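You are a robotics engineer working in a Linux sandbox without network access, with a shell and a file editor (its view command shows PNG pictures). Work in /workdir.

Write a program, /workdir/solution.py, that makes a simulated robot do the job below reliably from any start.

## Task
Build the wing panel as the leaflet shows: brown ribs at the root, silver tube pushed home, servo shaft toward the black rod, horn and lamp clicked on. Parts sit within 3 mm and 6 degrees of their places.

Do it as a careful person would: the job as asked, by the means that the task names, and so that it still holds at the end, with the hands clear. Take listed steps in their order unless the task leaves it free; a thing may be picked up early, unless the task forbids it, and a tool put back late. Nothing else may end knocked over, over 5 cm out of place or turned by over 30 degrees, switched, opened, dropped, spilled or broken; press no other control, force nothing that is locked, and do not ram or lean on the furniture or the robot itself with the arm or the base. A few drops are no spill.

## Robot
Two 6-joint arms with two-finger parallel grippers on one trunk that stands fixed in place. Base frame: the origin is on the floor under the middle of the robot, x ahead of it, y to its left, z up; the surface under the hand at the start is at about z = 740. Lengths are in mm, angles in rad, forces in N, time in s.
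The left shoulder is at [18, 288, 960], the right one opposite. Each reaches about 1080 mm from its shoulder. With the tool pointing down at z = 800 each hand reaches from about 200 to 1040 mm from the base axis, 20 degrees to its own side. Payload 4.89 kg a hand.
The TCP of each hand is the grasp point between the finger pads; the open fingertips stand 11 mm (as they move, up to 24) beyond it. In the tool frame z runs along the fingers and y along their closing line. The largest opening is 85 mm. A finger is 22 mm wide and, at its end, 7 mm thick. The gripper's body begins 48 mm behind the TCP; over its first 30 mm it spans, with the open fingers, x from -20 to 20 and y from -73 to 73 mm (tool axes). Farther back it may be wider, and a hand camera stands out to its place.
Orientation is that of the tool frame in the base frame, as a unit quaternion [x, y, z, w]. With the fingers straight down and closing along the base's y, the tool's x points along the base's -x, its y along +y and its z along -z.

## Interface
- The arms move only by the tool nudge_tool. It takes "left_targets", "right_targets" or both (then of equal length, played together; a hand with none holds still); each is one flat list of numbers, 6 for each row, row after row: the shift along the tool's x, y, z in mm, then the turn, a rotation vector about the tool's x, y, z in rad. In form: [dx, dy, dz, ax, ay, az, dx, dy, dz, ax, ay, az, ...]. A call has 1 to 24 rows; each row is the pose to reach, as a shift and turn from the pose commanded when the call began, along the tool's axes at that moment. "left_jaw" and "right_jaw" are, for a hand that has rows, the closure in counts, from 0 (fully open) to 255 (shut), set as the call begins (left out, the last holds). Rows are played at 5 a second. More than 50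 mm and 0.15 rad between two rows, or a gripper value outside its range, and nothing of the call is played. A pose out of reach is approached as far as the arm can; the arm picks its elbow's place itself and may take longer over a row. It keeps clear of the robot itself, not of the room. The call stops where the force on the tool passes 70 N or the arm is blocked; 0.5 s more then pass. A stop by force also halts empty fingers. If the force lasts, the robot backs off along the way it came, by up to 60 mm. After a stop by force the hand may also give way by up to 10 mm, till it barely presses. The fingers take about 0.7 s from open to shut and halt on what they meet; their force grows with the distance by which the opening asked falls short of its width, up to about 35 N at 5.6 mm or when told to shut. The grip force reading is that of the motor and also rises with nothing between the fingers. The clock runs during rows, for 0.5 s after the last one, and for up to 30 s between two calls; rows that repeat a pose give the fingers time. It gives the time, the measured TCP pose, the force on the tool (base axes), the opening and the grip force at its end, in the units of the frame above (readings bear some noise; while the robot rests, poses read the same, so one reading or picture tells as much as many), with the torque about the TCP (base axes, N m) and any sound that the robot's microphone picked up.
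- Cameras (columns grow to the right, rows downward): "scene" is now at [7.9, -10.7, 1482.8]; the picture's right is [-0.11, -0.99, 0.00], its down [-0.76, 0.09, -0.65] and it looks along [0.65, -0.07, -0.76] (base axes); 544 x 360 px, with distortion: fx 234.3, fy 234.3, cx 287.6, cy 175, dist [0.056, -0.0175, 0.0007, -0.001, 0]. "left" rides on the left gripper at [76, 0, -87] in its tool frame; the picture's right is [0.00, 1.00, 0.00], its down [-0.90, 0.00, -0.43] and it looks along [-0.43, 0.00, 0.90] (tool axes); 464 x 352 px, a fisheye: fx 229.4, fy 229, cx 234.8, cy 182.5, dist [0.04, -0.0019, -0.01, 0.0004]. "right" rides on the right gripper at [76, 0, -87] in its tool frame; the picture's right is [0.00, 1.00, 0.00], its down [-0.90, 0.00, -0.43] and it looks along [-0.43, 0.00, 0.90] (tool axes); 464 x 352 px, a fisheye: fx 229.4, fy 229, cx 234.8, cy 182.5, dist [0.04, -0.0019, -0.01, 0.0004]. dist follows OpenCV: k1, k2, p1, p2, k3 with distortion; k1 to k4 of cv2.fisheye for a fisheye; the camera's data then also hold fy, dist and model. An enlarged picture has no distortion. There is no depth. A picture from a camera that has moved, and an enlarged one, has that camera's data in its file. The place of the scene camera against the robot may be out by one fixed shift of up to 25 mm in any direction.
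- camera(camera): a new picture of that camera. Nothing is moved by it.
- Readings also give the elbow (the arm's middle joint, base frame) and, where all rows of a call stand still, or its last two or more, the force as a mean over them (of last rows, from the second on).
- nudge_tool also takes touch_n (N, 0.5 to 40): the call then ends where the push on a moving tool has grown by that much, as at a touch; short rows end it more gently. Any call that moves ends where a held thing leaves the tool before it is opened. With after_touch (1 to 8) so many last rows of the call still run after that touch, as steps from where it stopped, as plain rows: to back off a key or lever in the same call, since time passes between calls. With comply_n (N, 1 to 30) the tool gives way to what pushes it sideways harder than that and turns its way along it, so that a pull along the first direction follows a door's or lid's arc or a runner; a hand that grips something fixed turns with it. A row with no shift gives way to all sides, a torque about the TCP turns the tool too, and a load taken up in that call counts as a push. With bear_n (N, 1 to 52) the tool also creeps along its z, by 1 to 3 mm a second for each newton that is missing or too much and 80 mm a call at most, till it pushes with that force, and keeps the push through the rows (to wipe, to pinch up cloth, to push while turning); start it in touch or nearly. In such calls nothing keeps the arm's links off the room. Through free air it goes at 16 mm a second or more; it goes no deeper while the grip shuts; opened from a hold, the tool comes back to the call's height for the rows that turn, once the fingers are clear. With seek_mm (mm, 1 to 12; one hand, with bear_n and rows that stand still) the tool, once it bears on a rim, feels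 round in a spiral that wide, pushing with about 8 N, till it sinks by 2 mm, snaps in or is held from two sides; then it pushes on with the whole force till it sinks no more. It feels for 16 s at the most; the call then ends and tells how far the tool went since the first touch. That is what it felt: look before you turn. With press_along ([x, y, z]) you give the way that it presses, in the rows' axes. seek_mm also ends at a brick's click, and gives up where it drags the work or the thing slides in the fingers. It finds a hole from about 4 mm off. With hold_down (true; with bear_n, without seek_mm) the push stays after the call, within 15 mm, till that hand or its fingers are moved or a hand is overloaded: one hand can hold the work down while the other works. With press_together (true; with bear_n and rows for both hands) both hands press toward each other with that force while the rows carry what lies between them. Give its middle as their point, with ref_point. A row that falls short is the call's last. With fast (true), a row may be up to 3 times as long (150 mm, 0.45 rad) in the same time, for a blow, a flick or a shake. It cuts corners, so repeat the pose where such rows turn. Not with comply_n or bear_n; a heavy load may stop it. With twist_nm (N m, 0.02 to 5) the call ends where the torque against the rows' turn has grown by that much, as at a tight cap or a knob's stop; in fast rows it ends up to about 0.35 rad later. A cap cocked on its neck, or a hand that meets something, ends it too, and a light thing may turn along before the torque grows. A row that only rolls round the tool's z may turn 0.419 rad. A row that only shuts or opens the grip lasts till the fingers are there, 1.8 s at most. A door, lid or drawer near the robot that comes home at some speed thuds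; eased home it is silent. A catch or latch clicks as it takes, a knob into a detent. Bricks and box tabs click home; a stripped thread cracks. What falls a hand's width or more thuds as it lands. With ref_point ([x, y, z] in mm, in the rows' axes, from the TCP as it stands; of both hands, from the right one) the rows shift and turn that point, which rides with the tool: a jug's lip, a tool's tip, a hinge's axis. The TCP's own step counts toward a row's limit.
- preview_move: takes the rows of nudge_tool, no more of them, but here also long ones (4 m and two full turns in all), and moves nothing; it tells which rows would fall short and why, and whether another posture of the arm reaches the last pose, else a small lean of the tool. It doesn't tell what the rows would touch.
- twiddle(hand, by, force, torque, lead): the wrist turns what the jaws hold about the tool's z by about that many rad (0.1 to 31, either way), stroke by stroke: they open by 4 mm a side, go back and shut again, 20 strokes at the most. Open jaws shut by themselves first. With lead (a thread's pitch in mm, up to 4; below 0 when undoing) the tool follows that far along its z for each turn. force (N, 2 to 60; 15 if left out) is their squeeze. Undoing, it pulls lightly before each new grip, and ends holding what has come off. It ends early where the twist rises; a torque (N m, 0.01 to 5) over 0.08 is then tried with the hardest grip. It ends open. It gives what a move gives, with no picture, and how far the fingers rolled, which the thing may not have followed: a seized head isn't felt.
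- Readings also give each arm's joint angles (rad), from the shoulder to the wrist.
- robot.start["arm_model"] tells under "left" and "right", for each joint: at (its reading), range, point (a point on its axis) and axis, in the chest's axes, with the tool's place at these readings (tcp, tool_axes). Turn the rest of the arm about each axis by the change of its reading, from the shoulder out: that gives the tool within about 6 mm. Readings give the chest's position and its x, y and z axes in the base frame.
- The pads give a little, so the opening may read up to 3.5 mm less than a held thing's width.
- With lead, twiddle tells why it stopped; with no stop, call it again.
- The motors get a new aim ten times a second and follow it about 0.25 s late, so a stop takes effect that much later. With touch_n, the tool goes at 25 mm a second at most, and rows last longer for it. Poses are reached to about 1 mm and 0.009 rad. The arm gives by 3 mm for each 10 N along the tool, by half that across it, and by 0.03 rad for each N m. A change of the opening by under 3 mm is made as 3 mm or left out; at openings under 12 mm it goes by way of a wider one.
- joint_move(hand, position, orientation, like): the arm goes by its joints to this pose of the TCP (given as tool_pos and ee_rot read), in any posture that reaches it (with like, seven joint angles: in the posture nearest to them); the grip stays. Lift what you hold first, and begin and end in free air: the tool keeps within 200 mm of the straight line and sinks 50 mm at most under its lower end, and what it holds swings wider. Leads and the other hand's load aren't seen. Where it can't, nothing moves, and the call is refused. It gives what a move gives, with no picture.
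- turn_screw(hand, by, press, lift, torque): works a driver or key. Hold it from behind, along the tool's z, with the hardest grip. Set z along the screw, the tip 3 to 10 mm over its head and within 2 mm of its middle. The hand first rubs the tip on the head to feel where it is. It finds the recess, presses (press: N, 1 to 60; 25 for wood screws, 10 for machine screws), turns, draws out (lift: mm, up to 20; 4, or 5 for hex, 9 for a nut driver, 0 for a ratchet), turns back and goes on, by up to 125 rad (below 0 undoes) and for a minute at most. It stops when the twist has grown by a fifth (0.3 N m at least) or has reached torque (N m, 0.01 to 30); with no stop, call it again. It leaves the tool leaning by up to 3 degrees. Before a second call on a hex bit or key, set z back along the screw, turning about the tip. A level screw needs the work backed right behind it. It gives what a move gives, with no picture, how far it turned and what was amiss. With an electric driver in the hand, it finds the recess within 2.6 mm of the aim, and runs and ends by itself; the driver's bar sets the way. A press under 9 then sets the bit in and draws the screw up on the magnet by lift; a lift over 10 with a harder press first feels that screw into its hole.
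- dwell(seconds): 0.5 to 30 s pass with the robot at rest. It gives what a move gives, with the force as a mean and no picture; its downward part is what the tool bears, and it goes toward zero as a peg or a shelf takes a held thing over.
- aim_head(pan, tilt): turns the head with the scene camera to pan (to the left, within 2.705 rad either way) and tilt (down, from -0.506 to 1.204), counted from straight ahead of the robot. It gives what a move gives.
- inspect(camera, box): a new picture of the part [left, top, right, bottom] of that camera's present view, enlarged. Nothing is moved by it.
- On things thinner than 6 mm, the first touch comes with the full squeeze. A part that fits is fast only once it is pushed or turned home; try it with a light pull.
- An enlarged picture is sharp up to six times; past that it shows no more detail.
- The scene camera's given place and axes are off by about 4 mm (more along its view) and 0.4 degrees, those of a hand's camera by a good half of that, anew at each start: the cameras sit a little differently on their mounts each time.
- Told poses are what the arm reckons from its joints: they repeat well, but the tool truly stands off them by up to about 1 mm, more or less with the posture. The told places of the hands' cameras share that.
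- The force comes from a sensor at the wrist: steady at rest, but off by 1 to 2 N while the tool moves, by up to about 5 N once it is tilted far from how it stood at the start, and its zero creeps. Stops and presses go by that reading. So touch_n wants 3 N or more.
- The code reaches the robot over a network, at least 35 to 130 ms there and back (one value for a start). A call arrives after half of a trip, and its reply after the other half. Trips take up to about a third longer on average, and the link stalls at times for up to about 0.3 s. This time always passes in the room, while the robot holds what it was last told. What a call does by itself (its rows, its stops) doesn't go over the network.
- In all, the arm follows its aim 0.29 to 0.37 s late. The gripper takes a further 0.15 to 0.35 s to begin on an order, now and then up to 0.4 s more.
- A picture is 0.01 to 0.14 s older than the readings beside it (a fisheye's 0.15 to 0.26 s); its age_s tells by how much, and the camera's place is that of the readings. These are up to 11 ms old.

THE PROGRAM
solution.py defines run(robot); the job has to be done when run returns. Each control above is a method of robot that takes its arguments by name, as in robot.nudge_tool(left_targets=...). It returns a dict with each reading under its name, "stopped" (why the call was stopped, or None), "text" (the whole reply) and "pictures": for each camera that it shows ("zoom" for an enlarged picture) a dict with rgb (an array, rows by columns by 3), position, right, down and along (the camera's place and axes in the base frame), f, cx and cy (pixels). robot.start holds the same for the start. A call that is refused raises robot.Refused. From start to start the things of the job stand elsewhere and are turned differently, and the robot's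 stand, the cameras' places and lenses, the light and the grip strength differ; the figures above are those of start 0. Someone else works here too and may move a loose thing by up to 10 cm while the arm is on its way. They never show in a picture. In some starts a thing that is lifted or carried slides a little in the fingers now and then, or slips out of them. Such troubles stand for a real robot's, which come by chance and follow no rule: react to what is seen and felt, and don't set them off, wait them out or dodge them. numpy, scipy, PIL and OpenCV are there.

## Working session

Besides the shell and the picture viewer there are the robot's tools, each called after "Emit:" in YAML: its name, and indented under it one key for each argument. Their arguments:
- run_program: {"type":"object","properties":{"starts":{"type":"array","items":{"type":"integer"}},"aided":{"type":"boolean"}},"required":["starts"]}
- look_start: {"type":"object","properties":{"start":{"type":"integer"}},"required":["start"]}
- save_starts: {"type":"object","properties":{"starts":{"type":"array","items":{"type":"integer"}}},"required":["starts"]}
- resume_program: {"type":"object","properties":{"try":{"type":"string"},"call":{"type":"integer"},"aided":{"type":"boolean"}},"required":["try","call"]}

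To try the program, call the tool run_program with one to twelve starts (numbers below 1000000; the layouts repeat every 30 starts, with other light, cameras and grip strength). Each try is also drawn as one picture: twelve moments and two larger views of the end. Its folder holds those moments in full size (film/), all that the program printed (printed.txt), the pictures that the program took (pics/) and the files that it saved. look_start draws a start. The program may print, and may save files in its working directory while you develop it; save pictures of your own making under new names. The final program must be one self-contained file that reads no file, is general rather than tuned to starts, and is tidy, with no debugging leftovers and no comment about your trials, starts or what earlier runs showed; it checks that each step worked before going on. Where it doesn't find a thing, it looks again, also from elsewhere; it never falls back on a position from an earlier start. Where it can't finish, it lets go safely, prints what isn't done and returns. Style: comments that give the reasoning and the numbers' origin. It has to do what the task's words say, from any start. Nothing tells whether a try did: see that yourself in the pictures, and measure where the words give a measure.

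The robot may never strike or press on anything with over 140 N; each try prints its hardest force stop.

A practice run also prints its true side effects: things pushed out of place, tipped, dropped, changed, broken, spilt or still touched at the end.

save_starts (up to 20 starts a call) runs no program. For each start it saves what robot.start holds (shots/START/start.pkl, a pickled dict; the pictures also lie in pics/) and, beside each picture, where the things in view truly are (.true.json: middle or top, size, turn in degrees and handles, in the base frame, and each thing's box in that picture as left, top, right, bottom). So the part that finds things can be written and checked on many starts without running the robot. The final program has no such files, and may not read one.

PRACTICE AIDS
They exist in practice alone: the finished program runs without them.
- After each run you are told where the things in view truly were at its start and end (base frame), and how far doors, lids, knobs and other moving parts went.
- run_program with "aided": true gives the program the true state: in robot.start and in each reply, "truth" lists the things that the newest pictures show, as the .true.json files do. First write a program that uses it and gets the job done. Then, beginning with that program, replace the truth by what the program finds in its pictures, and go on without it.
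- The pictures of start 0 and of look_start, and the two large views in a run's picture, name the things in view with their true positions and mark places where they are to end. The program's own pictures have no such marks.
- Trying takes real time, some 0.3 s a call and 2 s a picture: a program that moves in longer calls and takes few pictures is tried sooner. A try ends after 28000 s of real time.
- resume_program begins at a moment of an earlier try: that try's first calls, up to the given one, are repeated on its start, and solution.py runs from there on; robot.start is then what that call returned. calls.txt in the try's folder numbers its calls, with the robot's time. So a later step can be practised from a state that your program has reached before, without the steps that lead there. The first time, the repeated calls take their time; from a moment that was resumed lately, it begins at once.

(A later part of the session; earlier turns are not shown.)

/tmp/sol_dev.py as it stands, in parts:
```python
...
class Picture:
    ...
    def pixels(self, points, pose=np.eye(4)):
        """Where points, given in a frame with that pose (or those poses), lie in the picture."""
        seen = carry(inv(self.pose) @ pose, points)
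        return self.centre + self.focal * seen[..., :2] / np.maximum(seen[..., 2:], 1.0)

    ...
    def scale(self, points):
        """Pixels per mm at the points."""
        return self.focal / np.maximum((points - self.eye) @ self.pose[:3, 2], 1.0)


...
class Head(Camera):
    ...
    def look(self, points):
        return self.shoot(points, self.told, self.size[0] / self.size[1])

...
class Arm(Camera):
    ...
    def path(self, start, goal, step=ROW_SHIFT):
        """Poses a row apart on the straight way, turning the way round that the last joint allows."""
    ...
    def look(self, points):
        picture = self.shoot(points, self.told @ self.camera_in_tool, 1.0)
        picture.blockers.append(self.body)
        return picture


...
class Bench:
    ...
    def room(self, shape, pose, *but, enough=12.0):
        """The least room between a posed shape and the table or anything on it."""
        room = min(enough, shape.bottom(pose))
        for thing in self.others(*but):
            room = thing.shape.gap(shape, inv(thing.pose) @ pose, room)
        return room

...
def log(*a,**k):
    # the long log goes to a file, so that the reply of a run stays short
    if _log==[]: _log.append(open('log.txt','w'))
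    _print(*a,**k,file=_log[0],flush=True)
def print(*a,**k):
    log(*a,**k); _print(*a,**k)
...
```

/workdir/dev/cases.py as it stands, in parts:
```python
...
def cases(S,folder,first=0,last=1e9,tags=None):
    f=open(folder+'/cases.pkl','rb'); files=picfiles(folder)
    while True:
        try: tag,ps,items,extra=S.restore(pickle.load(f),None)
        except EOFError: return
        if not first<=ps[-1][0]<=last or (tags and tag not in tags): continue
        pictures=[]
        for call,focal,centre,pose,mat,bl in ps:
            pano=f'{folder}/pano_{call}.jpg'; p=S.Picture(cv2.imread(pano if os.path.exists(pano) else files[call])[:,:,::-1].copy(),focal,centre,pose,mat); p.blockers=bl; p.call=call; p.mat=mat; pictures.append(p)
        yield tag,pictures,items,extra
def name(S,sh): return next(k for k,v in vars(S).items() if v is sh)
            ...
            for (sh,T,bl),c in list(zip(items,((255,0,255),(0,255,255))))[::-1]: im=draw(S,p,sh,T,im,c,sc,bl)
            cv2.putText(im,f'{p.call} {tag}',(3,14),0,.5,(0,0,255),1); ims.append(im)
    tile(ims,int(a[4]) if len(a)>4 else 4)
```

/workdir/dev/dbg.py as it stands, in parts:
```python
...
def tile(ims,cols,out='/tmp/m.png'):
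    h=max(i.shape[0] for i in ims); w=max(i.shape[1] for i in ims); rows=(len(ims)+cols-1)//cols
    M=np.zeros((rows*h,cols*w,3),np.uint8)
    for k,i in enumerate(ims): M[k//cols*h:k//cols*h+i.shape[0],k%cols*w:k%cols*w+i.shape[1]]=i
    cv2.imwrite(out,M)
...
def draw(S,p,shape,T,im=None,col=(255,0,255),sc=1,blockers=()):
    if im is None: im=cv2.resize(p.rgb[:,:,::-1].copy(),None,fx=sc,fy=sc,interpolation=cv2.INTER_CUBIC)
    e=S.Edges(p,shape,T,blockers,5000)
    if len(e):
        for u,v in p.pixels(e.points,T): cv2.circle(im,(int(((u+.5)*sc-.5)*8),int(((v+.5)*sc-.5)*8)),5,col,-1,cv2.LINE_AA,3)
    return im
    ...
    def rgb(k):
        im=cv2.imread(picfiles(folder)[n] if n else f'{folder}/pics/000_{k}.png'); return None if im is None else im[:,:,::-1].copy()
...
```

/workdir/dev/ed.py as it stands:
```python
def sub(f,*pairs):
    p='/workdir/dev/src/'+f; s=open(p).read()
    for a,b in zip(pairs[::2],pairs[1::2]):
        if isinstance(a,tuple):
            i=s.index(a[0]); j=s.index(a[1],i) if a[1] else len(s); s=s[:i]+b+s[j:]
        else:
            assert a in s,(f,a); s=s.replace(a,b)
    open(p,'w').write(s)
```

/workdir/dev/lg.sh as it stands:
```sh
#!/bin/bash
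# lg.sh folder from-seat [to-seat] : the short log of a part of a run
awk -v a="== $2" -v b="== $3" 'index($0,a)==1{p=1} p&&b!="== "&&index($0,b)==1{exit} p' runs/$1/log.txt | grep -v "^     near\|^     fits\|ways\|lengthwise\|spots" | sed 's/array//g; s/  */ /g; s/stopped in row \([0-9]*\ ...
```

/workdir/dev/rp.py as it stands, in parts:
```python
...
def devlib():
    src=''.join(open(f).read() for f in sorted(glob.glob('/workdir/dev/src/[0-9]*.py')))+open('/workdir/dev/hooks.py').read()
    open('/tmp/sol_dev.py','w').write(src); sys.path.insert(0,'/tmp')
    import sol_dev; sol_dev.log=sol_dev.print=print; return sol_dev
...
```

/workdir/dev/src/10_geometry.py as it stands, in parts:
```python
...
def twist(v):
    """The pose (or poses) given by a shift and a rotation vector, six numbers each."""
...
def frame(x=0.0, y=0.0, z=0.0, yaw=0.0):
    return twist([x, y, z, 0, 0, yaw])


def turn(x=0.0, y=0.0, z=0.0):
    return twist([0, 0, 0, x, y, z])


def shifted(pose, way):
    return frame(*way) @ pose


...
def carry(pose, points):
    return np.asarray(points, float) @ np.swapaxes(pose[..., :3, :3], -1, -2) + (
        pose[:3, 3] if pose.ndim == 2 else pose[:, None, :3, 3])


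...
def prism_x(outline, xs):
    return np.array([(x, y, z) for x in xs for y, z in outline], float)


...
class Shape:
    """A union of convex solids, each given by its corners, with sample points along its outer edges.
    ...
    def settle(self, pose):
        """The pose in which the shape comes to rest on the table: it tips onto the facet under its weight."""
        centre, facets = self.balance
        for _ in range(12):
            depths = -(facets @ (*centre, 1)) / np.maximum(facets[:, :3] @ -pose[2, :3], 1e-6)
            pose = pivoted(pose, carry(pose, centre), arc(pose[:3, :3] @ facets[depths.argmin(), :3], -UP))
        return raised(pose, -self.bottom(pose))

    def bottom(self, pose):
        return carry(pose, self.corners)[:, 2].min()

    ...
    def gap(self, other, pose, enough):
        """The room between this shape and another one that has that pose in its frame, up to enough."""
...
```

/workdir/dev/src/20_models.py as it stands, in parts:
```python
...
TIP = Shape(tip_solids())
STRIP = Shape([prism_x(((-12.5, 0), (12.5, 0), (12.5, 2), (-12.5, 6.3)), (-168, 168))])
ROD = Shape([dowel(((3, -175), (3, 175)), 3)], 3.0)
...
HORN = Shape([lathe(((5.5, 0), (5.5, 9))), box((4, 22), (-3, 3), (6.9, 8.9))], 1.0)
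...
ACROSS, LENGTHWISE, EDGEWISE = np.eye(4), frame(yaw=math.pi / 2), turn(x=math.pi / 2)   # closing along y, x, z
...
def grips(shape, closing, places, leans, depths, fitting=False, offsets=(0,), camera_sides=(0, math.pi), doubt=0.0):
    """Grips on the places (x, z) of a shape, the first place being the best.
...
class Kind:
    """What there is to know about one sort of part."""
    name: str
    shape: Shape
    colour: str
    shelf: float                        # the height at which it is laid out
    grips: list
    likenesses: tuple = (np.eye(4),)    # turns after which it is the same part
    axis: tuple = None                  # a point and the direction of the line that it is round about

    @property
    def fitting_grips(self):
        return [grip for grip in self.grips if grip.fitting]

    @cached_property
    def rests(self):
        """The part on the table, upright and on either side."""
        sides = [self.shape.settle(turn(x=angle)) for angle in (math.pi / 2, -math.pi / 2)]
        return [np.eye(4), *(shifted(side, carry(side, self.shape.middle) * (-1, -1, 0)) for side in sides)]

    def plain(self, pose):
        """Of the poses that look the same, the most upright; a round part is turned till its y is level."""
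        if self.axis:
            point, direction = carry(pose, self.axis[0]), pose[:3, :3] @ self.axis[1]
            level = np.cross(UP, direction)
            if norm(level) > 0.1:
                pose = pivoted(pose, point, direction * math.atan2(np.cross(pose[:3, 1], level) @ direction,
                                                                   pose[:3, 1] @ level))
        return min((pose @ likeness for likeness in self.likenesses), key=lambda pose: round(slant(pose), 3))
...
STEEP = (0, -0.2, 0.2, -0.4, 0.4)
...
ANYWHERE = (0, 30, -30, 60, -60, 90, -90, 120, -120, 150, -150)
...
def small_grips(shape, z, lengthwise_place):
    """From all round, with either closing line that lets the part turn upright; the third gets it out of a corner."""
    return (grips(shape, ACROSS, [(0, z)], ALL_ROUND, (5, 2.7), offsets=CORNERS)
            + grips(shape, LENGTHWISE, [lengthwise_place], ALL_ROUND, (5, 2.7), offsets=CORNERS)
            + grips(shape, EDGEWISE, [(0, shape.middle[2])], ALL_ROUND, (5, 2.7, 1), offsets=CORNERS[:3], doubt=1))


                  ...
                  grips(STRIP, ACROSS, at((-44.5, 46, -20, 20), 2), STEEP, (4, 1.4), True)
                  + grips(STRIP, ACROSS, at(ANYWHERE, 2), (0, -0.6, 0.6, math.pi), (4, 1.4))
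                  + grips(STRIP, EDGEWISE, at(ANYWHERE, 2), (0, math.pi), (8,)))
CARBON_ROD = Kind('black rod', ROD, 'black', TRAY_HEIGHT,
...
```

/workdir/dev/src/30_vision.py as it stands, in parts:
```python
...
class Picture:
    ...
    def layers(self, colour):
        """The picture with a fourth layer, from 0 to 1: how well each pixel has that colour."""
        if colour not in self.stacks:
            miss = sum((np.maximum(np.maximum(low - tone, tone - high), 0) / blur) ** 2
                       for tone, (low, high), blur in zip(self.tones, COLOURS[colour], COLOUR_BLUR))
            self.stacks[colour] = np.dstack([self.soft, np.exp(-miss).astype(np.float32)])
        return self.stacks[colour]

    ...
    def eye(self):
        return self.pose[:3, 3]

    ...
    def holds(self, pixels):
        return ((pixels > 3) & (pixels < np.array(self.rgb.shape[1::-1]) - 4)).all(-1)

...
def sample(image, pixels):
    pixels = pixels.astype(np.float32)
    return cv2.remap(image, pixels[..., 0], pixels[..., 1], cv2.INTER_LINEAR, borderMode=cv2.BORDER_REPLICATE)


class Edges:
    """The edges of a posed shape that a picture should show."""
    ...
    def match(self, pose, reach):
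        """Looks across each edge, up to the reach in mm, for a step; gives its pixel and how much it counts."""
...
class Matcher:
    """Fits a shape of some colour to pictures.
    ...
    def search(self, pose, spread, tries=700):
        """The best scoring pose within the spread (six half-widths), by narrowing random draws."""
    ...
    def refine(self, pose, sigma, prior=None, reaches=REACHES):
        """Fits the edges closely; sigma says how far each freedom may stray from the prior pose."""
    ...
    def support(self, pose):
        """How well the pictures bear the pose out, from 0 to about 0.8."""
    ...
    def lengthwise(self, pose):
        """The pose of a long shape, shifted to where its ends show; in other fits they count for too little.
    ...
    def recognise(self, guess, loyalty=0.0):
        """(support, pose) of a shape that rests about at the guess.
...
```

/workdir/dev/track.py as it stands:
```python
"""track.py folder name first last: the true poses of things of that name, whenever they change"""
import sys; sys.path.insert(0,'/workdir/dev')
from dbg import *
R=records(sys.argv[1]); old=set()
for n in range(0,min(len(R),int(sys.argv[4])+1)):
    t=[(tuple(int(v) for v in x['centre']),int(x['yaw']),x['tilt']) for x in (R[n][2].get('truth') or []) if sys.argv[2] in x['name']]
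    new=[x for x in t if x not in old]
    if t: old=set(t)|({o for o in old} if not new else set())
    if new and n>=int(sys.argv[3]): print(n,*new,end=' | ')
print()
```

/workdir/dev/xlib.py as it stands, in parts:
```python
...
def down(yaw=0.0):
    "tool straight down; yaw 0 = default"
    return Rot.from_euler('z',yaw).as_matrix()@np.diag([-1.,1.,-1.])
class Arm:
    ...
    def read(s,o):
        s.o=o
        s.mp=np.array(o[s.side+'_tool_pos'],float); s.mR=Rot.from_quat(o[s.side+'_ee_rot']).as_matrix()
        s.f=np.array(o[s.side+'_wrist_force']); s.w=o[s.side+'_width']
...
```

```bash
cd /workdir && python - <<'E'
s=open('dev/cases.py').read()
s=s.replace("""            cv2.putText(im,f'{p.call} {tag}'""","""            if max(p.rgb.shape)>700:
                sh,T,_=items[0]; c=p.pixels([sh.middle],T)[0]*sc; r=int((sh.radius+25)*p.scale(T[:3,3])*sc)
                im=cv2.resize(cv2.getRectSubPix(im,(2*r,2*r),tuple(map(float,c))),(int(464*sc),)*2,interpolation=cv2.INTER_CUBIC)
            cv2.putText(im,f'{p.call} {tag}'""")
s=s.replace("if not first<=ps[-1][0]<=last or (tags and tag not in tags): continue","if not first<=ps[-1][0]<=last or (tags and tag not in tags) or (not tags and tag=='anchor'): continue")
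open('dev/cases.py','w').write(s)
E
python dev/cases.py runs/025_start11 894 912 5 0.55 && cp /tmp/m.png /tmp/m1.png && python dev/cases.py runs/025_start11 996 1026 4 0.55 && python - <<'E'
import cv2,numpy as np
a=cv2.imread('/tmp/m1.png');b=cv2.imread('/tmp/m.png');print(a.shape,b.shape)
w=max(a.shape[1],b.shape[1]); M=np.zeros((a.shape[0]+b.shape[0],w,3),np.uint8); M[:a.shape[0],:a.shape[1]]=a; M[a.shape[0]:,:b.shape[1]]=b; cv2.imwrite('/tmp/m.png',M)
E
```

```text
(255, 1275, 3) (510, 1020, 3)
```

View /tmp/m.png

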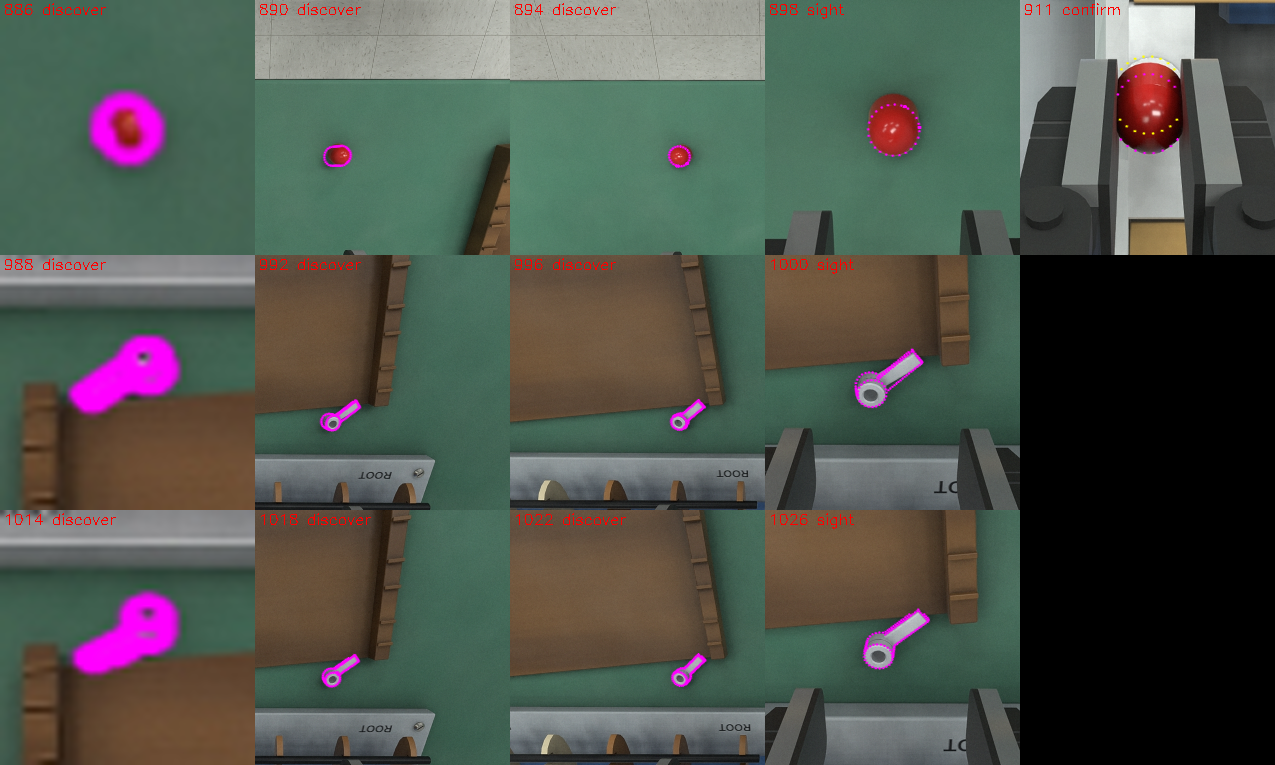

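```bash
cd /workdir && dev/lg.sh 025_start7 "lower spar" "rib 5" | grep -v -E "^ (closed|feel|butt)" | cut -c1-125 | head -90
```

```text
(no output)
```

```bash
cd /workdir && grep -n "^==\|FAILED" runs/025_start7/log.txt | cut -c1-80 | tr '\n' ';'; echo; dev/lg.sh 025_start7 "rib 1" "rib 4" | grep -v -E "^ (closed|butt)" | cut -c1-125 | head -70
```

```text
42:== rib 1 call 112 t 163.7;68:== rib 2 call 169 t 248.9;82:== rib 3 call 193 t 279.8;576:FAILED the rib 3 could not be fitted;577:== rib 4 call 1606 t 3677.0;649:== rib 5 call 1727 t 3821.3;754:FAILED the rib 5 could not be fitted;755:== rib 6 call 2041 t 4373.8;796:FAILED the rib 6 could not be fitted;797:== rib 7 call 2140 t 4492.8;851:FAILED the rib 7 could not be fitted;852:== wing tip call 2280 t 4679.5;894:== front top spar call 2380 t 4812.7;1045:== rear top spar call 2752 t 5279.3;1082:== trailing edge call 2849 t 5414.6;1103:== black rod call 2885 t 5459.0;1604:FAILED the black rod could not be fitted;1605:== silver tube call 3737 t 6442.2;1654:FAILED the silver tube could not be fitted;1655:== servo mount call 3863 t 6580.9;1675:== servo call 3898 t 6620.6;1915:== lamp call 4647 t 7744.8;1927:== horn call 4673 t 7782.6;
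== rib 1 call 112 t 163.7
 sight [1.8 1.16 0.1 -0.01 -0.03 0.02] 0.66
 grasp right [0. 0. 19.] dir [0. 0. -1.] w 4.0 lean 0.0 roll -0.02 cost 0.0 call 119
 INJECT
 DROP at [167.19 -450.25 60.58 -0.06 0.06 -1.05] width 0.0 call 126
rib 1: the brown rib slipped out of the fingers
 discover [163. -453. 15.] 0.49 (([165.61, -452.28, 19.17]), ([1. , -0.02, -0.]), ([0. , 0.04, 1.])) call 145
 sight [0.16 -0.24 0.04 0.14 -0.01 0.03] 0.6
 grasp right [0. 0. 19.] dir [0. 0. -1.] w 4.0 lean 0.04 roll -0.04 cost 0.2 call 152
 held [-0.14 -0.37 0.25 0.1 0.18 -0.14] 0.58 call 162
 feel [0. 0.] [0.14 0.19 -0.64 0.38 0.09 -0.17] [-0.5, 0.0, 0.4] stop
 placed [0.32 0.25 0.09 0.01 0.11 -0.19] 0.51
== rib 2 call 169 t 248.9
 sight [2.84 0.84 0.11 0.01 -0.04 -0.14] 0.66
 grasp right [0. 0. 19.] dir [0. 0. -1.] w 4.0 lean 0.0 roll 0.09 cost 0.0 call 176
 held [-0.03 -0.33 0.19 0.04 0.14 -0.18] 0.54 call 186
 feel [0. 0.] [-0.73 0.11 0.08 0.09 0.19 -0.33] [-0.3, -0.2, 0.8] stop
 placed [-0.38 0.19 0.1 0.06 0.13 -0.29] 0.58
== rib 3 call 193 t 279.8
 sight [2.73 0.67 0.09 0.01 -0.03 -0.15] 0.64
 grasp right [0. 0. 19.] dir [0. 0. -1.] w 4.0 lean 0.0 roll 0.17 cost 0.0 call 200
 INJECT
 DROP at [142.46 -515.13 46.89 -0.29 0.07 -0.95] width 0.0 call 209
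rib 3: the brown rib slipped out of the fingers
 discover [151. -495. 15.] 0.22 (([136.94, -515.55, 22.27]), ([0.35, 0.92, 0.15]), ([-0.84, 0.39, -0.37])) call 228
 discover [138. -584. 15.] 0.4 (([162.17, -586.44, 13.91]), ([1. , -0.02, 0.]), ([-0., -0., 1.])) call 236
 discover [-169. -194. 15.] 0.29 (([-160.15, -172.24, 20.61]), ([-0.05, -1. , 0.01]), ([0.99, -0.06, -0.15])) call 246
 discover [142. -515. 0.] 0.18 (([136.16, -509.73, 23.4]), ([-0.33, -0.92, -0.19]), ([-0.79, 0.38, -0.48])) call 256
 sight [-2.91 1.95 0.08 -0.05 0.01 0.3] 0.58
 drag right [152.88 -584.28 51.6] [-7.74 -12.85 0.] call 260
 dragged [-7.76 -13.02 3.12] [-0.4, -0.3, -0.5] None
 discover [137. -582. 15.] 0.46 (([152.42, -591.62, 14.58]), ([1. , -0.04, -0.01]), ([-0.04, -0.9 , 0.43])) call 284
 sight [0.13 0.1 0.07 0.02 -0.02 0.08] 0.53
 drag right [146.17 -590.13 44.49] [-29.97 1.26 0.] call 288
 dragged [-29.12 0.97 -3.59] [1.6, -0.2, 5.0] None
 discover [108. -543. 15.] 0.25 (([93.87, -530.75, 1.92]), ([-0., 1., -0.]), ([-1., -0., -0.])) call 312
 discover [-168. -197. 15.] 0.31 (([-160.18, -173.87, 19.64]), ([0.09, 1. , -0.02]), ([0.96, -0.09, -0.27])) call 322
 discover [260. -152. 15.] 0.0 (([240.56, -202.4 , 41.12]), ([0.22, -0.97, 0.09]), ([0.71, 0.1 , -0.69])) call 330
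 discover [123. -590. 0.] 0.45 (([125.28, -593.65, 13.87]), ([0.99, -0.14, -0.02]), ([-0.13, -0.93, 0.35])) call 340
 sight [0.31 0.23 0.1 0.05 0.03 0.06] 0.54
 drag right [119.41 -591.53 40.59] [-14.86 2.08 0.] call 344
 dragged [-13.71 1.85 1.82] [1.7, -1.4, 5.5] None
 discover [95. -542. 15.] 0.22 (([83.49, -530.38, 2.05]), ([0.01, 1. , -0.]), ([-1. , 0.01, -0.])) call 368
 discover [-169. -197. 15.] 0.3 (([-163.92, -183.14, 31.46]), ([-0.08, -1. , 0.]), ([0.56, -0.04, 0.83])) call 378
 discover [260. -152. 15.] 0.0 (([233.85, -204.51, 38.09]), ([0.17, -0.98, 0.1]), ([0.41, -0.02, -0.91])) call 386
 discover [111. -592. 0.] 0.23 (([83.8 , -527.17, 2.13]), ([0.01, 1. , -0.]), ([-1. , 0.01, -0.])) call 396
 sight [-8.98 3.84 2.64 -0. -0.1 0.13] 0.17
 discover [15. -490. 0.] 0.22 (([83.78, -533.64, 1.86]), ([-0.05, 1. , -0.]), ([-1. , -0.05, -0.])) call 412
 discover [15. -710. 0.] 0.53 (([114.12, -591.05, 13.2]), ([0.99, -0.16, -0.03]), ([-0.15, -0.95, 0.27])) call 420
 sight [-0.19 0.15 0.45 0.01 -0.36 0.12] 0.52
 grasp right [-58. 0. 10.] dir [-0. -1. 0.] w 26.9 lean 0.28 roll -0.09 cost 3.2 call 427
rib 3: the fingers did not close on the brown rib
 discover [107. -540. 15.] 0.27 (([82.88, -528.04, 8.83]), ([-0.07, -1. , 0.]), ([0.9 , -0.06, 0.43])) call 451
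 discover [-167. -195. 15.] 0.32 (([-160.23, -174.27, 20.58]), ([0.08, 1. , -0.01]), ([0.96, -0.08, -0.26])) call 461
 discover [259. -151. 15.] 0.0 (([243.08, -199.87, 45.56]), ([0.23, -0.96, 0.12]), ([0.87, 0.15, -0.48])) call 469
 discover [114. -591. 0.] 0.27 (([83.67, -527.76, 1.97]), ([-0.07, -1. , -0.]), ([1. , -0.07, 0.])) call 479
 sight [-13.19 0.19 1.37 0.02 -0.22 0.05] 0.3
 sight [-4.99 -0.04 0.06 -0. 0.32 0.01] 0.21
 sight [-12.48 0.34 0.67 0. 0.39 -0.23] 0.23
 discover [15. -490. 0.] 0.27 (([82.12, -518.24, 12.08]), ([0.07, 1. , 0.02]), ([0.75, -0.06, 0.66])) call 503
 discover [230. -490. 0.] 0.24 (([84.86, -510.03, 2.08]), ([0.08, 1. , 0.]), ([1. , -0.08, -0.])) call 511
 discover [15. -710. 0.] 0.27 (([116.46, -623.92, 5.6]), ([0.97, -0.26, -0.03]), ([-0.26, -0.93, -0.26])) call 519
 discover [230. -710. 0.] 0.33 (([105.93, -621.95, 9.64]), ([-1. , 0.09, -0.]), ([0.08, 0.87, 0.48])) call 527
 discover [-200. -490. 0.] 0 None call 535
 discover [-200. -710. 0.] 0.0 (([11.88, -845.95, 10.68]), ([-0.99, -0.11, -0.13]), ([0.16, -0.42, -0.89])) call 543
 discover [15. -270. 0.] 0.22 (([-129.41, -213.28, 26.2]), ([0.08, 1. , -0.01]), ([-0.81, 0.06, -0.58])) call 553
 discover [230. -270. 0.] 0.22 (([108.85, -450.34, 39.32]), ([-0.95, -0.07, 0.29]), ([0.25, -0.73, 0.64])) call 561
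 discover [-200. -270. 0.] 0.34 (([-164.34, -203.26, 19.87]), ([-0.08, -1. , -0.02]), ([-0.92, 0.07, 0.39])) call 569
 discover [15. -50. 0.] 0.18 (([-120.35, -166.63, 20.8]), ([0.07, 1. , 0.05]), ([0.89, -0.09, 0.44])) call 577
 discover [230. -50. 0.] 0.0 (([232.59, -200.55, 33.23]), ([0.2 , -0.98, -0.04]), ([-0.32, -0.1 , 0.94])) call 585
```

```bash
cd /workdir && python dev/track.py runs/025_start7 rib 190 430; python dev/cases.py runs/025_start7 228 290 6 0.5 discover
```

```text
202 ((831, -437, 759), -91, 0) | 204 ((831, -437, 784), -91, 0) | 205 ((831, -437, 800), -91, 0) | 206 ((830, -437, 799), -91, 0) | 207 ((826, -417, 759), -91, 0) | 265 ((819, -424, 753), -93, 64) ((832, -254, 759), -92, 0) ((828, -344, 759), -92, 0) ((826, -404, 759), -92, 0) ((830, -314, 759), -92, 0) | 292 ((819, -425, 753), -93, 66) | 293 ((793, -426, 753), -100, 70) ((822, -257, 759), -98, 0) ((810, -347, 759), -98, 0) ((801, -406, 759), -98, 0) ((814, -317, 759), -98, 0) | 294 ((793, -426, 753), -100, 69) ((822, -258, 759), -98, 0) | 348 ((793, -426, 752), -104, 75) | 349 ((781, -425, 752), -106, 75) ((815, -257, 759), -99, 0) ((800, -346, 759), -99, 0) ((790, -405, 759), -99, 0) ((805, -316, 759), -99, 0) | 350 ((781, -425, 753), -105, 74) ((815, -257, 759), -100, 0) ((800, -346, 759), -100, 0) ((789, -405, 759), -100, 0) ((805, -316, 759), -100, 0) | 427 ((789, -408, 759), -100, 17) | 428 ((781, -429, 753), -99, 64) ((813, -261, 759), -99, 0) ((799, -350, 759), -99, 0) ((789, -409, 759), -98, 0) ((804, -320, 759), -99, 0) | 429 ((783, -424, 759), -99, 23) ((812, -261, 759), -98, 0) ((799, -351, 759), -98, 0) ((789, -417, 759), -98, 36) ((803, -321, 759), -98, 0) | 430 ((782, -440, 754), -96, 61) ((806, -268, 759), -96, 5) ((796, -359, 759), -96, 1) ((789, -425, 760), -96, 30) ((800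, -329, 759), -96, 0) | 
```

View /tmp/m.png

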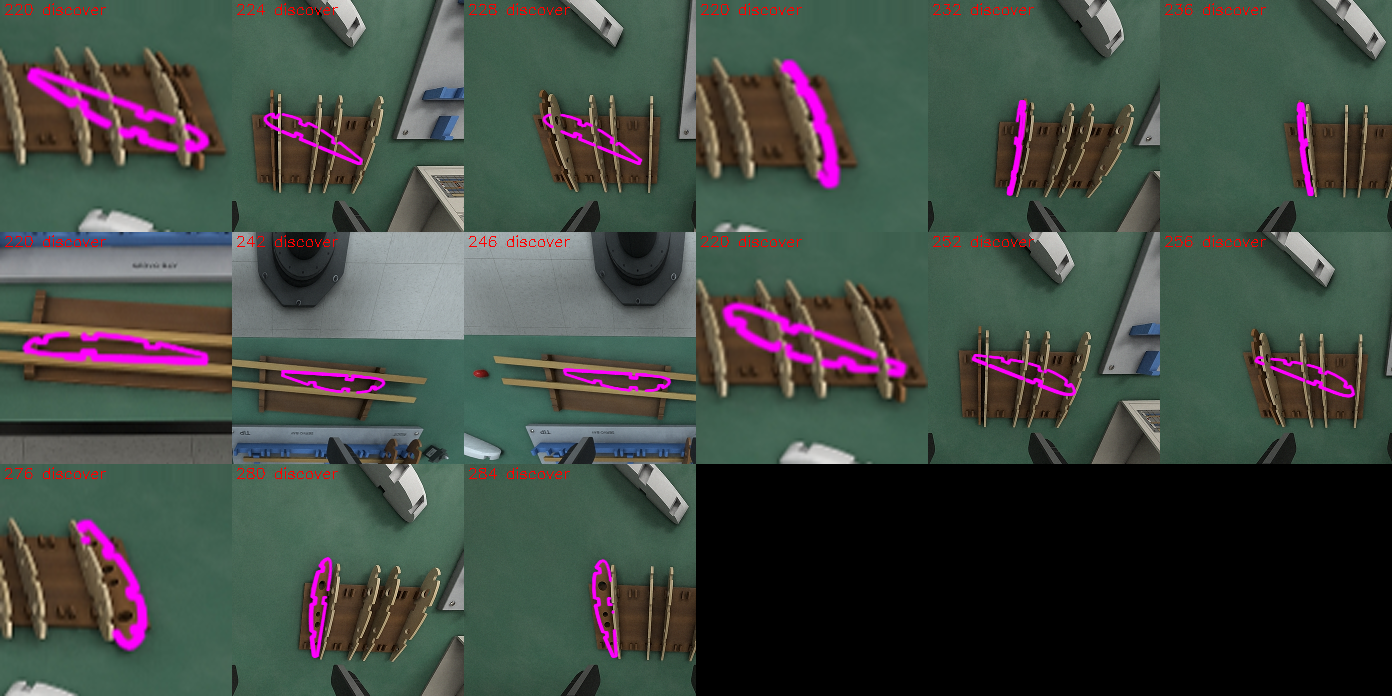

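```bash
cd /workdir && for f in runs/0{1,2}*/log.txt; do awk -v f=$f '/^== /{seat=$2" "$3} /grasp/{g=$NF} /INJECT/{inj=1} /DROP/{ if(!inj) print f, seat, "grasp call", g, $0; inj=0}' $f | sed 's/runs.//; s/.log.txt//; s/  */ /g' | cut -c1-150; done; echo; for f in runs/02[0-3]*/; do echo -n "$(basename $f) inj=$(grep -c INJECT $f/log.txt) grasps=$(grep -c '^   grasp' $f/log.txt) $(tail -2 $f/printed.txt | tr '\n' ' ' | cut -c1-150)"; echo; done
```

```text
018_start0 rib 1 grasp call DROP at [-0.32 -0.23 55.9 -0. 0. 0. ]
018_start0 rib 1 grasp call DROP at [ 0.34 -0.13 25. 0. -0. 0.11]
020_start4 rib 4 grasp call DROP at [-111.83 196.99 45.65 -0.55 -0.17 9.19] call 167 t 211.9
020_start5 rib 5 grasp call DROP at [ 98.46 258.16 45.86 0.15 0.2 -19.32] call 182 t 257.3
022_start12 grasp call 49 DROP at [ -50.39 -164.26 64.59 0.08 -0.2 -89.94] width 0.0 call 56
022_start12 rib 5 grasp call 226 DROP at [ 82.11 -495.81 45.51 -0.21 -0.08 4.34] width 0.0 call 231
023_start12 rib 6 grasp call 243 DROP at [ 83.77 -526. 45.59 -0.32 -0. 4.49] width 0.0 call 248
025_start11 rib 1 grasp call 130 DROP at [ 99.66 -469.32 45.42 -0.08 -0.11 -25.22] width 0.0 call 135
025_start2 silver tube grasp call 653 DROP at [ 11.79 191.55 39.19 -0.11 -0.01 -0.33] width 0.0 call 657

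020_start1 inj=0 grasps=0 servo: the servo does not go home the servo could not be fitted 
020_start2 inj=0 grasps=0 trailing edge: the trailing edge does not go home the trailing edge could not be fitted 
020_start3 inj=0 grasps=0 
020_start4 inj=0 grasps=0 rib 4: the fingers met something on their way to the balsa rib the rib 4 could not be fitted 
020_start5 inj=0 grasps=0 rib 5: the fingers did not close on the balsa rib the rib 5 could not be fitted 
020_start8 inj=0 grasps=0 rib 2: the rib 2 does not go home the rib 2 could not be fitted 
021_start1 inj=0 grasps=18 The wing panel is built. 
021_start8 inj=0 grasps=20 black rod: the black rod does not go home The wing panel is built. 
022_start12 inj=0 grasps=17 the silver tube could not be fitted Not done: silver tube, servo mount, servo, lamp, horn. 
022_start17 inj=0 grasps=27 the horn could not be fitted Not done: horn. 
022_start5 inj=0 grasps=16 the silver tube could not be fitted Not done: silver tube, servo mount, servo, lamp, horn. 
022_start8 inj=0 grasps=14 the silver tube could not be fitted Not done: silver tube, servo mount, servo, lamp, horn. 
023_start12 inj=0 grasps=20 rib 6: the balsa rib slipped out of the fingers The wing panel is built. 
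023_start17 inj=0 grasps=19 The wing panel is built. 
023_start5 inj=0 grasps=18 The wing panel is built. 
023_start9 inj=0 grasps=19 horn: the horn does not go home The wing panel is built. 
```

```bash
cd /workdir && dev/lg.sh 025_start7 "front top" "rear top" | grep -v -E "^ (closed|butt|feel)" | cut -c1-112 | head -24; echo ...;  awk '/^== servo call/,/^== lamp/' runs/025_start7/log.txt | grep -v "^     near\|^     fits\|ways\|lengthwise" | sed 's/array//g; s/  */ /g' | cut -c1-120 | head -12; python dev/track.py runs/025_start7 "aileron" 3890 4000
```

```text
== front top spar call 2380 t 4812.7
 sight [-3.59 -1.64 0. -0. 0. 0.13] 0.67
 grasp left [6.5 0. 3.] dir [0. 0. -1.] w 10.0 lean 0.0 roll -1.08 cost 0.1 call 2393
 held [-0.03 0.82 0.45 0. 0.03 -0.07] 0.65 call 2404
 held [-0.16 -0.16 0.04 0.03 0.06 0.07] 0.69 call 2407
 held [-0.1 -0.1 0.57 0.02 2.82 0.01] 0.66 call 2413
 held [0.52 0.03 0.11 0.01 -0. 0.02] 0.7 call 2416
 held [-0.16 -0.13 0.7 0.01 3.04 0.03] 0.66 call 2434
 held [-0.3 0.31 0.28 0. 0.12 -0.02] 0.68 call 2437
front top spar: the front top spar does not go home
 lay down [-200. 130. 5.45 0. 0. 90.01] call 2452
 discover [-205. 123. 15.] 0.83 (([-197.79, 130.81, 2.69]), ([0., 1., -0.]), ([-0.17, 0. , 0.99])) call 2479
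 sight [-0.58 -0.04 -0.02 0.04 0. -0.04] 0.65
 drag left [-197.75 130.23 30.36] [0.07 15. 0.] call 2488
 dragged [0.71 14.4 0.1] [-1.7, -2.7, 5.1] None
 discover [-205. 143. 15.] 0.82 (([-197.67, 144.82, 2.78]), ([-0., -1., 0.]), ([-0.17, 0. , 0.99])) call 2513
 sight [0.77 0.2 -0.06 -0.04 0.01 0.03] 0.61
 drag left [-197.47 144.05 30.42] [-0.05 -15. 0.] call 2522
 dragged [0.19 -14.5 0.32] [-2.0, 1.4, 4.6] None
 discover [-205. 126. 15.] 0.83 (([-197.56, 130.94, 2.94]), ([-0., -1., 0.]), ([-0.16, 0. , 0.99])) call 2547
 sight [0.51 -0.26 0.02 -0.04 0.01 0.03] 0.66
 drag left [-197.82 130.44 30.54] [-0.05 -15. 0.] call 2556
 dragged [0.24 -14.62 0.33] [-2.6, 0.4, 5.5] None
 discover [-205. 114. 15.] 0.81 (([-197.52, 117.9 , 3.78]), ([0. , 1. , -0.01]), ([-0.19, 0.01, 0.98])) call 258
...
== servo call 3898 t 6620.6
 sight [ 0. -1.29 -0.04 -0.03 0.01 -8.23] 0.45
 grasp left [-3. 0. 25.] dir [ 0. 0. -1.] w 13.3 lean 0.0 roll -0.27 cost 0.0 call 3905
 closed 13.2 miss [-0.07 -0.13 0.02 0.11 -0.01 -0.38] force [-1.1, -0.5, 0.2]
 INJECT
 DROP at [ 11.74 -41.36 79.3 0.09 0.13 -10.51] width 0.0 call 3914
servo: the servo slipped out of the fingers
 spots [(1.0, ([ 65., -34.])), (1.5, ([ 15., -231.])), (1.5, ([ 14., -57.])), (1.5, ([ 66., -244.])), (2.2, ([213., 20.]
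 discover [ 65. -34. 15.] 0.34 (([35.29, 49.39, 16.52]), ([-0.46, 0.69, 0.55]), ([-0.3 , 0.47, -0.83])) call 3932
 discover [ 15. -231. 15.] 0.29 (([ -52.21, -277.5 , 20.61]), ([-0.14, 0.94, -0.3 ]), ([-0.2 , -0.32, -0.92])) call 3940
 discover [ 14. -57. 15.] 0.27 (([40.05, 48.71, 17.13]), ([ 0.23, -0.97, 0. ]), ([-0., 0., 1.])) call 3948
 discover [ 12. -41. 0.] 0.38 (([37.75, 45.59, 17.5 ]), ([-0.29, 0.47, -0.83]), ([ 0.45, -0.71, -0.55])) call 3956
3907 ((666, 253, 757), -19, 0) | 3909 ((666, 253, 782), -19, 0) | 3910 ((666, 253, 837), -19, 0) | 3912 ((705, 211, 758), 124, 125) | 3965 ((701, 217, 760), 124, 102) | 3966 ((694, 227, 758), -56, 72) | 
```

```bash
cd /workdir && cp -r dev/src dev/src_v3 && python - <<'E'
import sys; sys.path.insert(0,'dev')
from ed import sub
sub('10_geometry.py',
"""    @cached_property
    def balance(self):""",
"""    @cached_property
    def drawn_out(self):
        \"\"\"The look of a slender shape, run on past both of its ends.\"\"\"
        return Shape([solid * (2, 1, 1) for solid in self.look.solids], 1.5)

    @cached_property
    def balance(self):""")
sub('20_models.py',
"STRIP = Shape([prism_x(((-12.5, 0), (12.5, 0), (12.5, 2), (-12.5, 6.3)), (-168, 168))])",
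"""WEDGE = twist([0, 0, 2.07, -0.086, 0, 0])   # the middle plane of the trailing edge when that lies on a face
STRIP = Shape([carry(WEDGE, prism_x(((-12.5, -3.15), (12.5, -1), (12.5, 1), (-12.5, 3.15)), (-168, 168)))])""",
"""                  + grips(STRIP, ACROSS, at(ANYWHERE, 2), (0, -0.6, 0.6, math.pi), (4, 1.4))
                  + grips(STRIP, EDGEWISE, at(ANYWHERE, 2), (0, math.pi), (8,)))""",
"""                  + grips(STRIP, ACROSS, at(ANYWHERE, 2), (0, -0.6, 0.6), (4, 1.4))
                  + grips(STRIP, EDGEWISE, at(ANYWHERE, 2), (0, math.pi), (8,)),
                  (np.eye(4), WEDGE @ turn(y=math.pi) @ inv(WEDGE)))""",
"""    axis: tuple = None                  # a point and the direction of the line that it is round about
""",
"""    axis: tuple = None                  # a point and the direction of the line that it is round about
    teeters: tuple = ()                 # turns in which it can be let go, to fall upright by itself
""",
("""        \"\"\"The part on the table, upright and on either side.\"\"\"""","""    def plain(self"""),
"""        \"\"\"The ways to set the part on the table, the best first; a small one also stays upside down.\"\"\"
        angles = (math.pi / 2, -math.pi / 2, math.pi)[:2 + (self.shape.radius < 50)]
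        poses = [np.eye(4), *self.teeters, *(self.shape.settle(turn(x=angle)) for angle in angles)]
        return [shifted(pose, -np.r_[carry(pose, self.shape.middle)[:2], self.shape.bottom(pose)]) for pose in poses]

""",
"""SERVO_HORN = Kind('horn', HORN, 'white', 0.0,
                  grips(HORN, ACROSS, at((0,), 4.5), STEEP, (2.7,), True, (0, -4, 4, -7, 7))
                  + small_grips(HORN, 4.5, (0, 7.9)))""",
"""# Stood on the tip of its lever, the horn has its weight on the socket's side and falls onto that.
SERVO_HORN = Kind('horn', HORN, 'white', 0.0,
                  grips(HORN, ACROSS, at((0,), 4.5), STEEP, (2.7,), True, (0, -4, 4, -7, 7))
                  + small_grips(HORN, 4.5, (0, 7.9)), teeters=(turn(y=1.35), turn(y=1.55)))""")
sub('30_vision.py',
("    def score(self, poses, gap, colour):","    def match(self"),
"""    def fits(self, poses, gap, colour):
        \"\"\"For each pose and point, from 0 to 1: whether the edge has a step across it and the colour inside.\"\"\"
        at = self.picture.pixels(self.points, poses)
        step = self.out * np.maximum(gap * self.scale, 1.2)[:, None]
        image = self.picture.layers(colour)
        inner, outer = sample(image, at - step), sample(image, at + step)
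        change = ((inner[..., :3] - outer[..., :3]) ** 2).sum(-1)
        sharp = change / (change + 18.0 ** 2)
        return self.picture.holds(at) * np.where(
            self.outline, sharp * (0.15 + 0.85 * inner[..., 3]) * (1 - 0.4 * outer[..., 3]),
            (0.5 + 0.5 * sharp) * (0.1 + 0.5 * inner[..., 3] * outer[..., 3]))

    def score(self, poses, gap, colour):
        return self.fits(poses, gap, colour) @ self.weight

""",
("    def lengthwise(self, pose):","    def recognise(self"),
"""    def lengthwise(self, pose, reach=20):
        \"\"\"The pose of a slender shape, shifted up to the reach to its ends, which count for too little in other fits.

        The outline is run on past the ends, and an end is where it stops showing, within 15 mm. A clear end scores
        about 1. Where an arm begins to hide the shape it looks much the same, so a shift has to pay for itself.\"\"\"
        shifts, end = np.arange(-reach, reach, 0.25), self.shape.look.high[0]
        scores = -0.1 * np.tanh(abs(shifts) / 2) - 0.2 * abs(shifts) / reach
        for picture in self.pictures:
            edges = Edges(picture, self.shape.drawn_out, pose, self.blockers, 9999)
            xs = edges.points[edges.outline, 0]
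            if np.any(abs(xs) < end):
                fits = edges.fits(pose[None], 0.6, self.colour)[0, edges.outline]
                showing = fits / max(fits[abs(xs) < end].mean(), 0.2) - 0.5
                for side in (1, -1):
                    beyond = side * (xs - shifts[:, None]) - end
                    weights = np.maximum(1 - abs(beyond) / 15, 0) / 5
                    inside, outside = weights * (beyond < 0) @ showing, weights * (beyond > 0) @ -showing
                    scores += np.sqrt(inside.clip(0) * outside.clip(0))
        log('     lengthwise', shifts[scores.argmax()], round(scores.max(), 2), round(scores[4 * int(reach)], 2))  #DEV
        return pose @ frame(x=shifts[scores.argmax()])

    def slide(self, pose, spread):
        \"\"\"(support, pose) of a shape that has kept its height and its lean, but may be off by that spread.\"\"\"
        level, radius, slender = self.level(pose), self.shape.radius, self.shape.slender
        pose = level.search(pose, (spread * (not slender), spread, 0, 0, 0, min(0.4, spread / radius)), 500)
        pose = level.refine(pose, (0.1 if slender else 3, 3, 0.3, 0.004, 0.004, 3 / radius))
        pose = self.lengthwise(pose) if slender else pose
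        return self.support(pose), pose

""",
("            fits.append((self.support(pose), pose, 0))","        if not fits:"),
"""            fits.append((self.support(pose), pose, 0))
            # Lying on the table is likely and exact, and all but certain where there is nothing to lean on.
            lying, alone = shape.settle(pose), self.room(pose) > 4
            if alone or norm(carry(pose, shape.corners) - carry(lying, shape.corners), axis=1).max() < 7:
                fits.append((*self.slide(lying, 3), 0.2 if alone else 0.06))
""",
("    def oddness(self, pose):","\n\ndef sightings"),
"""    def room(self, pose):
        \"\"\"How far the shape is from the known things, up to 8 mm.\"\"\"
        return min((shape.gap(self.shape, inv(where) @ pose, 8) for shape, where, _ in self.blockers), default=8)

    def oddness(self, pose):
        \"\"\"A penalty for a pose that floats or sinks into something.\"\"\"
        return 0.04 * max(0, abs(min(self.shape.bottom(pose), self.room(pose))) - 1.5)
""")
E
cat > dev/lenw.py <<'E'
"""lenw.py folder...: how well lengthwise finds the ends from a wrong start"""
import sys; sys.path.insert(0,'/workdir/dev')
from cases import *
S=devlib(); S.log=lambda *a,**k:None
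rng=np.random.default_rng(0)
for folder in sys.argv[1:]:
    out={}
    for tag,pictures,items,extra in cases(S,folder,tags=('sight','confirm')):
        sh,T,bl=items[0]
        if not sh.slender: continue
        m=S.Matcher(pictures if tag=='sight' else pictures[-1:],sh,extra[0],bl)
        if m.support(T)<0.3: continue
        res=[(S.inv(T)@m.lengthwise(T@S.frame(x=d)))[0,3] for d in (0,-12,12)]
        out.setdefault((tag,name(S,sh)),[]).append((pictures[-1].call,res))
    print(folder)
    for k,v in out.items():
        r=np.array([x[1] for x in v]); bad=[(c,np.round(x,0).tolist()) for c,x in v if np.ptp(x)>2 or abs(x[0])>3]
        print('  ',k,len(v),'median abs',np.median(abs(r[:,0])).round(1),bad[:5])
E
time python dev/lenw.py runs/023_start5 runs/023_start9 runs/023_start17 runs/025_start2
```

```text
runs/023_start5
   ('sight', 'SPAR') 3 median abs 0.2 []
   ('confirm', 'SPAR') 9 median abs 0.2 []
   ('sight', 'STRIP') 1 median abs 0.0 []
   ('confirm', 'STRIP') 3 median abs 0.5 []
   ('sight', 'ROD') 1 median abs 0.2 []
   ('confirm', 'ROD') 3 median abs 0.3 []
   ('sight', 'TUBE') 1 median abs 0.0 []
   ('confirm', 'TUBE') 3 median abs 0.0 []
runs/023_start9
   ('sight', 'SPAR') 3 median abs 0.2 []
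   ('confirm', 'SPAR') 11 median abs 0.2 []
   ('sight', 'STRIP') 1 median abs 0.0 []
   ('confirm', 'STRIP') 3 median abs 0.5 []
   ('sight', 'ROD') 1 median abs 0.2 []
   ('confirm', 'ROD') 3 median abs 0.3 [(409, [-5.0, -5.0, -5.0])]
   ('sight', 'TUBE') 1 median abs 0.0 []
   ('confirm', 'TUBE') 3 median abs 0.0 []
runs/023_start17
   ('sight', 'SPAR') 4 median abs 1.0 []
   ('confirm', 'SPAR') 9 median abs 0.2 []
   ('sight', 'STRIP') 1 median abs 0.5 []
   ('confirm', 'STRIP') 3 median abs 0.5 []
   ('sight', 'ROD') 1 median abs 0.3 []
   ('confirm', 'ROD') 3 median abs 0.2 []
   ('sight', 'TUBE') 1 median abs 0.0 []
   ('confirm', 'TUBE') 3 median abs 0.0 []
runs/025_start2
   ('sight', 'SPAR') 3 median abs 1.7 []
   ('confirm', 'SPAR') 9 median abs 0.2 []
   ('sight', 'STRIP') 2 median abs 0.0 []
   ('confirm', 'STRIP') 3 median abs 0.5 []
   ('sight', 'ROD') 2 median abs 10.1 [(622, [-20.0, -24.0, 12.0])]
   ('confirm', 'ROD') 2 median abs 0.0 [(639, [0.0, -12.0, 27.0]), (646, [0.0, -12.0, 26.0])]
   ('sight', 'TUBE') 2 median abs 0.0 []
   ('confirm', 'TUBE') 3 median abs 0.0 []
real	0m17.542s
user	0m16.964s
sys	0m0.488s
```

```bash
cd /workdir && grep -A14 "== black rod" runs/023_start9/log.txt | grep -v "near" | cut -c1-120; python dev/track.py runs/023_start9 "carbon" 395 430; python - <<'E'
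import sys; sys.path.insert(0,'/workdir/dev')
from cases import *
S=devlib(); ims=[]
for tag,pictures,items,extra in cases(S,'runs/023_start9',409,409,tags=('confirm',)):
    sh,T,bl=items[0]; p=pictures[-1]
    for e in (-175,175):
        c=p.pixels([(e,0,3)],T)[0]
        im=draw(S,p,sh,T,None,(255,0,255),4,bl); raw=cv2.resize(p.rgb[:,:,::-1],None,fx=4,fy=4,interpolation=cv2.INTER_CUBIC)
        ims+=[cv2.getRectSubPix(i,(240,160),tuple(map(float,c*4))) for i in (raw,im)]
tile(ims,4)
E
```

```text
== black rod call 377 t 453.2
     ways [0.48, 0.48]
   sight [-1.12 -0.28 -0.02  0.   -0.01  0.1 ] 0.41
   grasp left [ 6.5 -0.   3. ] dir [ 0.  0. -1.] w 6.0 lean 0.0 roll 0.19 cost 0.0 call 388
   closed 5.5 miss [-0.43  0.15 -0.12  0.11 -0.15  0.13] force [0.1, -0.7, 0.6]
     lengthwise -0.5 0.6
   held [-1.38  0.82 -0.32 -0.   -0.05 -0.17] 0.6 jig [667.51 114.54 739.2 ] call 399
     lengthwise 0.25 0.2
   held [ 0.74  0.27 -0.12 -0.   -0.05  0.06] 0.59 jig [667.27 114.87 739.28] call 402
395 ((621, -49, 844), -90, 15) | 396 ((620, -49, 823), -90, 15) | 397 ((620, -49, 817), -90, 15) | 400 ((621, -48, 802), -90, 15) | 403 ((622, -48, 798), -90, 15) | 404 ((621, -49, 786), -90, 15) | 405 ((623, -49, 788), -90, 15) | 
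```

View /tmp/m.png

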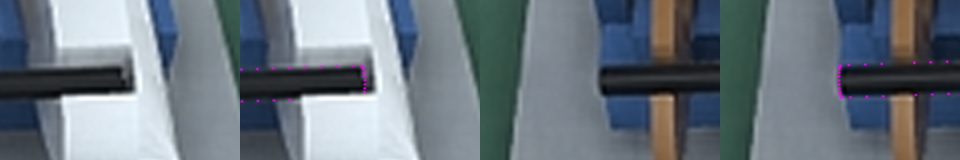

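```bash
cd /workdir && python - <<'E'
import sys; sys.path.insert(0,'dev')
from ed import sub
sub('30_vision.py',
("    def lengthwise(self, pose, reach=20):","    def slide(self"),
"""    def lengthwise(self, pose, reach=30):
        \"\"\"The pose of a slender shape, shifted up to the reach to its ends, which count for too little in other fits.

        The outline is run on past the ends: an end is where it stops showing, within 15 mm, and has an edge across
        it. A clear one scores about 1. Where an arm begins to hide the shape it looks much the same, so a shift has
        to pay for itself.\"\"\"
        shifts, end = np.arange(-reach, reach, 0.25), self.shape.look.high[0]
        poses = pose @ twist(np.outer(shifts, (1, 0, 0, 0, 0, 0)))
        scores = -0.1 * np.tanh(abs(shifts) / 2) - 0.2 * abs(shifts) / reach
        for picture in self.pictures:
            flanks, own = (Edges(picture, shape, pose, self.blockers, 9999) for shape in (self.shape.drawn_out, self.shape))
            xs = flanks.points[flanks.outline, 0]
            if np.any(abs(xs) < end):
                fits = flanks.fits(pose[None], 0.6, self.colour)[0, flanks.outline]
                showing = fits / max(fits[abs(xs) < end].mean(), 0.2) - 0.5
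                for side in (1, -1):
                    beyond = side * (xs - shifts[:, None]) - end
                    weights = np.maximum(1 - abs(beyond) / 15, 0) / 5
                    inside, outside = weights * (beyond < 0) @ showing, weights * (beyond > 0) @ -showing
                    cap = own.outline & (side * own.points[:, 0] > end - 0.1)
                    across = own.fits(poses, 0.6, self.colour)[:, cap].mean(1) if cap.any() else 0.3
                    scores += np.sqrt(inside.clip(0.05) * outside.clip(0.05)) * (0.3 + across)
        log('     lengthwise', shifts[scores.argmax()], round(scores.max(), 2), round(scores[4 * int(reach)], 2))  #DEV
        return poses[scores.argmax()]

""")
E
time python dev/lenw.py runs/023_start5 runs/023_start9 runs/023_start17 runs/023_start12 runs/025_start2 runs/025_start11 runs/024_start0 runs/024_start3 runs/024_start6 runs/024_start10 | grep -v '\[\]$'
```

```text
runs/023_start5
runs/023_start9
runs/023_start17
runs/023_start12
runs/025_start2
   ('sight', 'ROD') 2 median abs 12.7 [(622, [-25.0, -25.0, 12.0])]
   ('confirm', 'ROD') 2 median abs 27.0 [(639, [27.0, -12.0, 27.0]), (646, [27.0, -12.0, 27.0])]
runs/025_start11
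   ('sight', 'SPAR') 5 median abs 0.3 [(535, [-3.0, -3.0, -3.0])]
   ('confirm', 'SPAR') 8 median abs 0.2 [(101, [-0.0, 6.0, 6.0]), (104, [-0.0, 10.0, 10.0]), (110, [-0.0, 5.0, 5.0]), (113, [-0.0, -1.0, 12.0])]
runs/024_start0
   ('confirm', 'SPAR') 3 median abs 0.2 [(105, [-0.0, -0.0, 20.0])]
runs/024_start3
runs/024_start6
   ('sight', 'ROD') 3 median abs 0.8 [(481, [-14.0, -14.0, -14.0])]
   ('confirm', 'ROD') 9 median abs 0.2 [(495, [14.0, 14.0, 14.0])]
runs/024_start10
real	0m59.482s
user	0m57.509s
sys	0m1.203s
```

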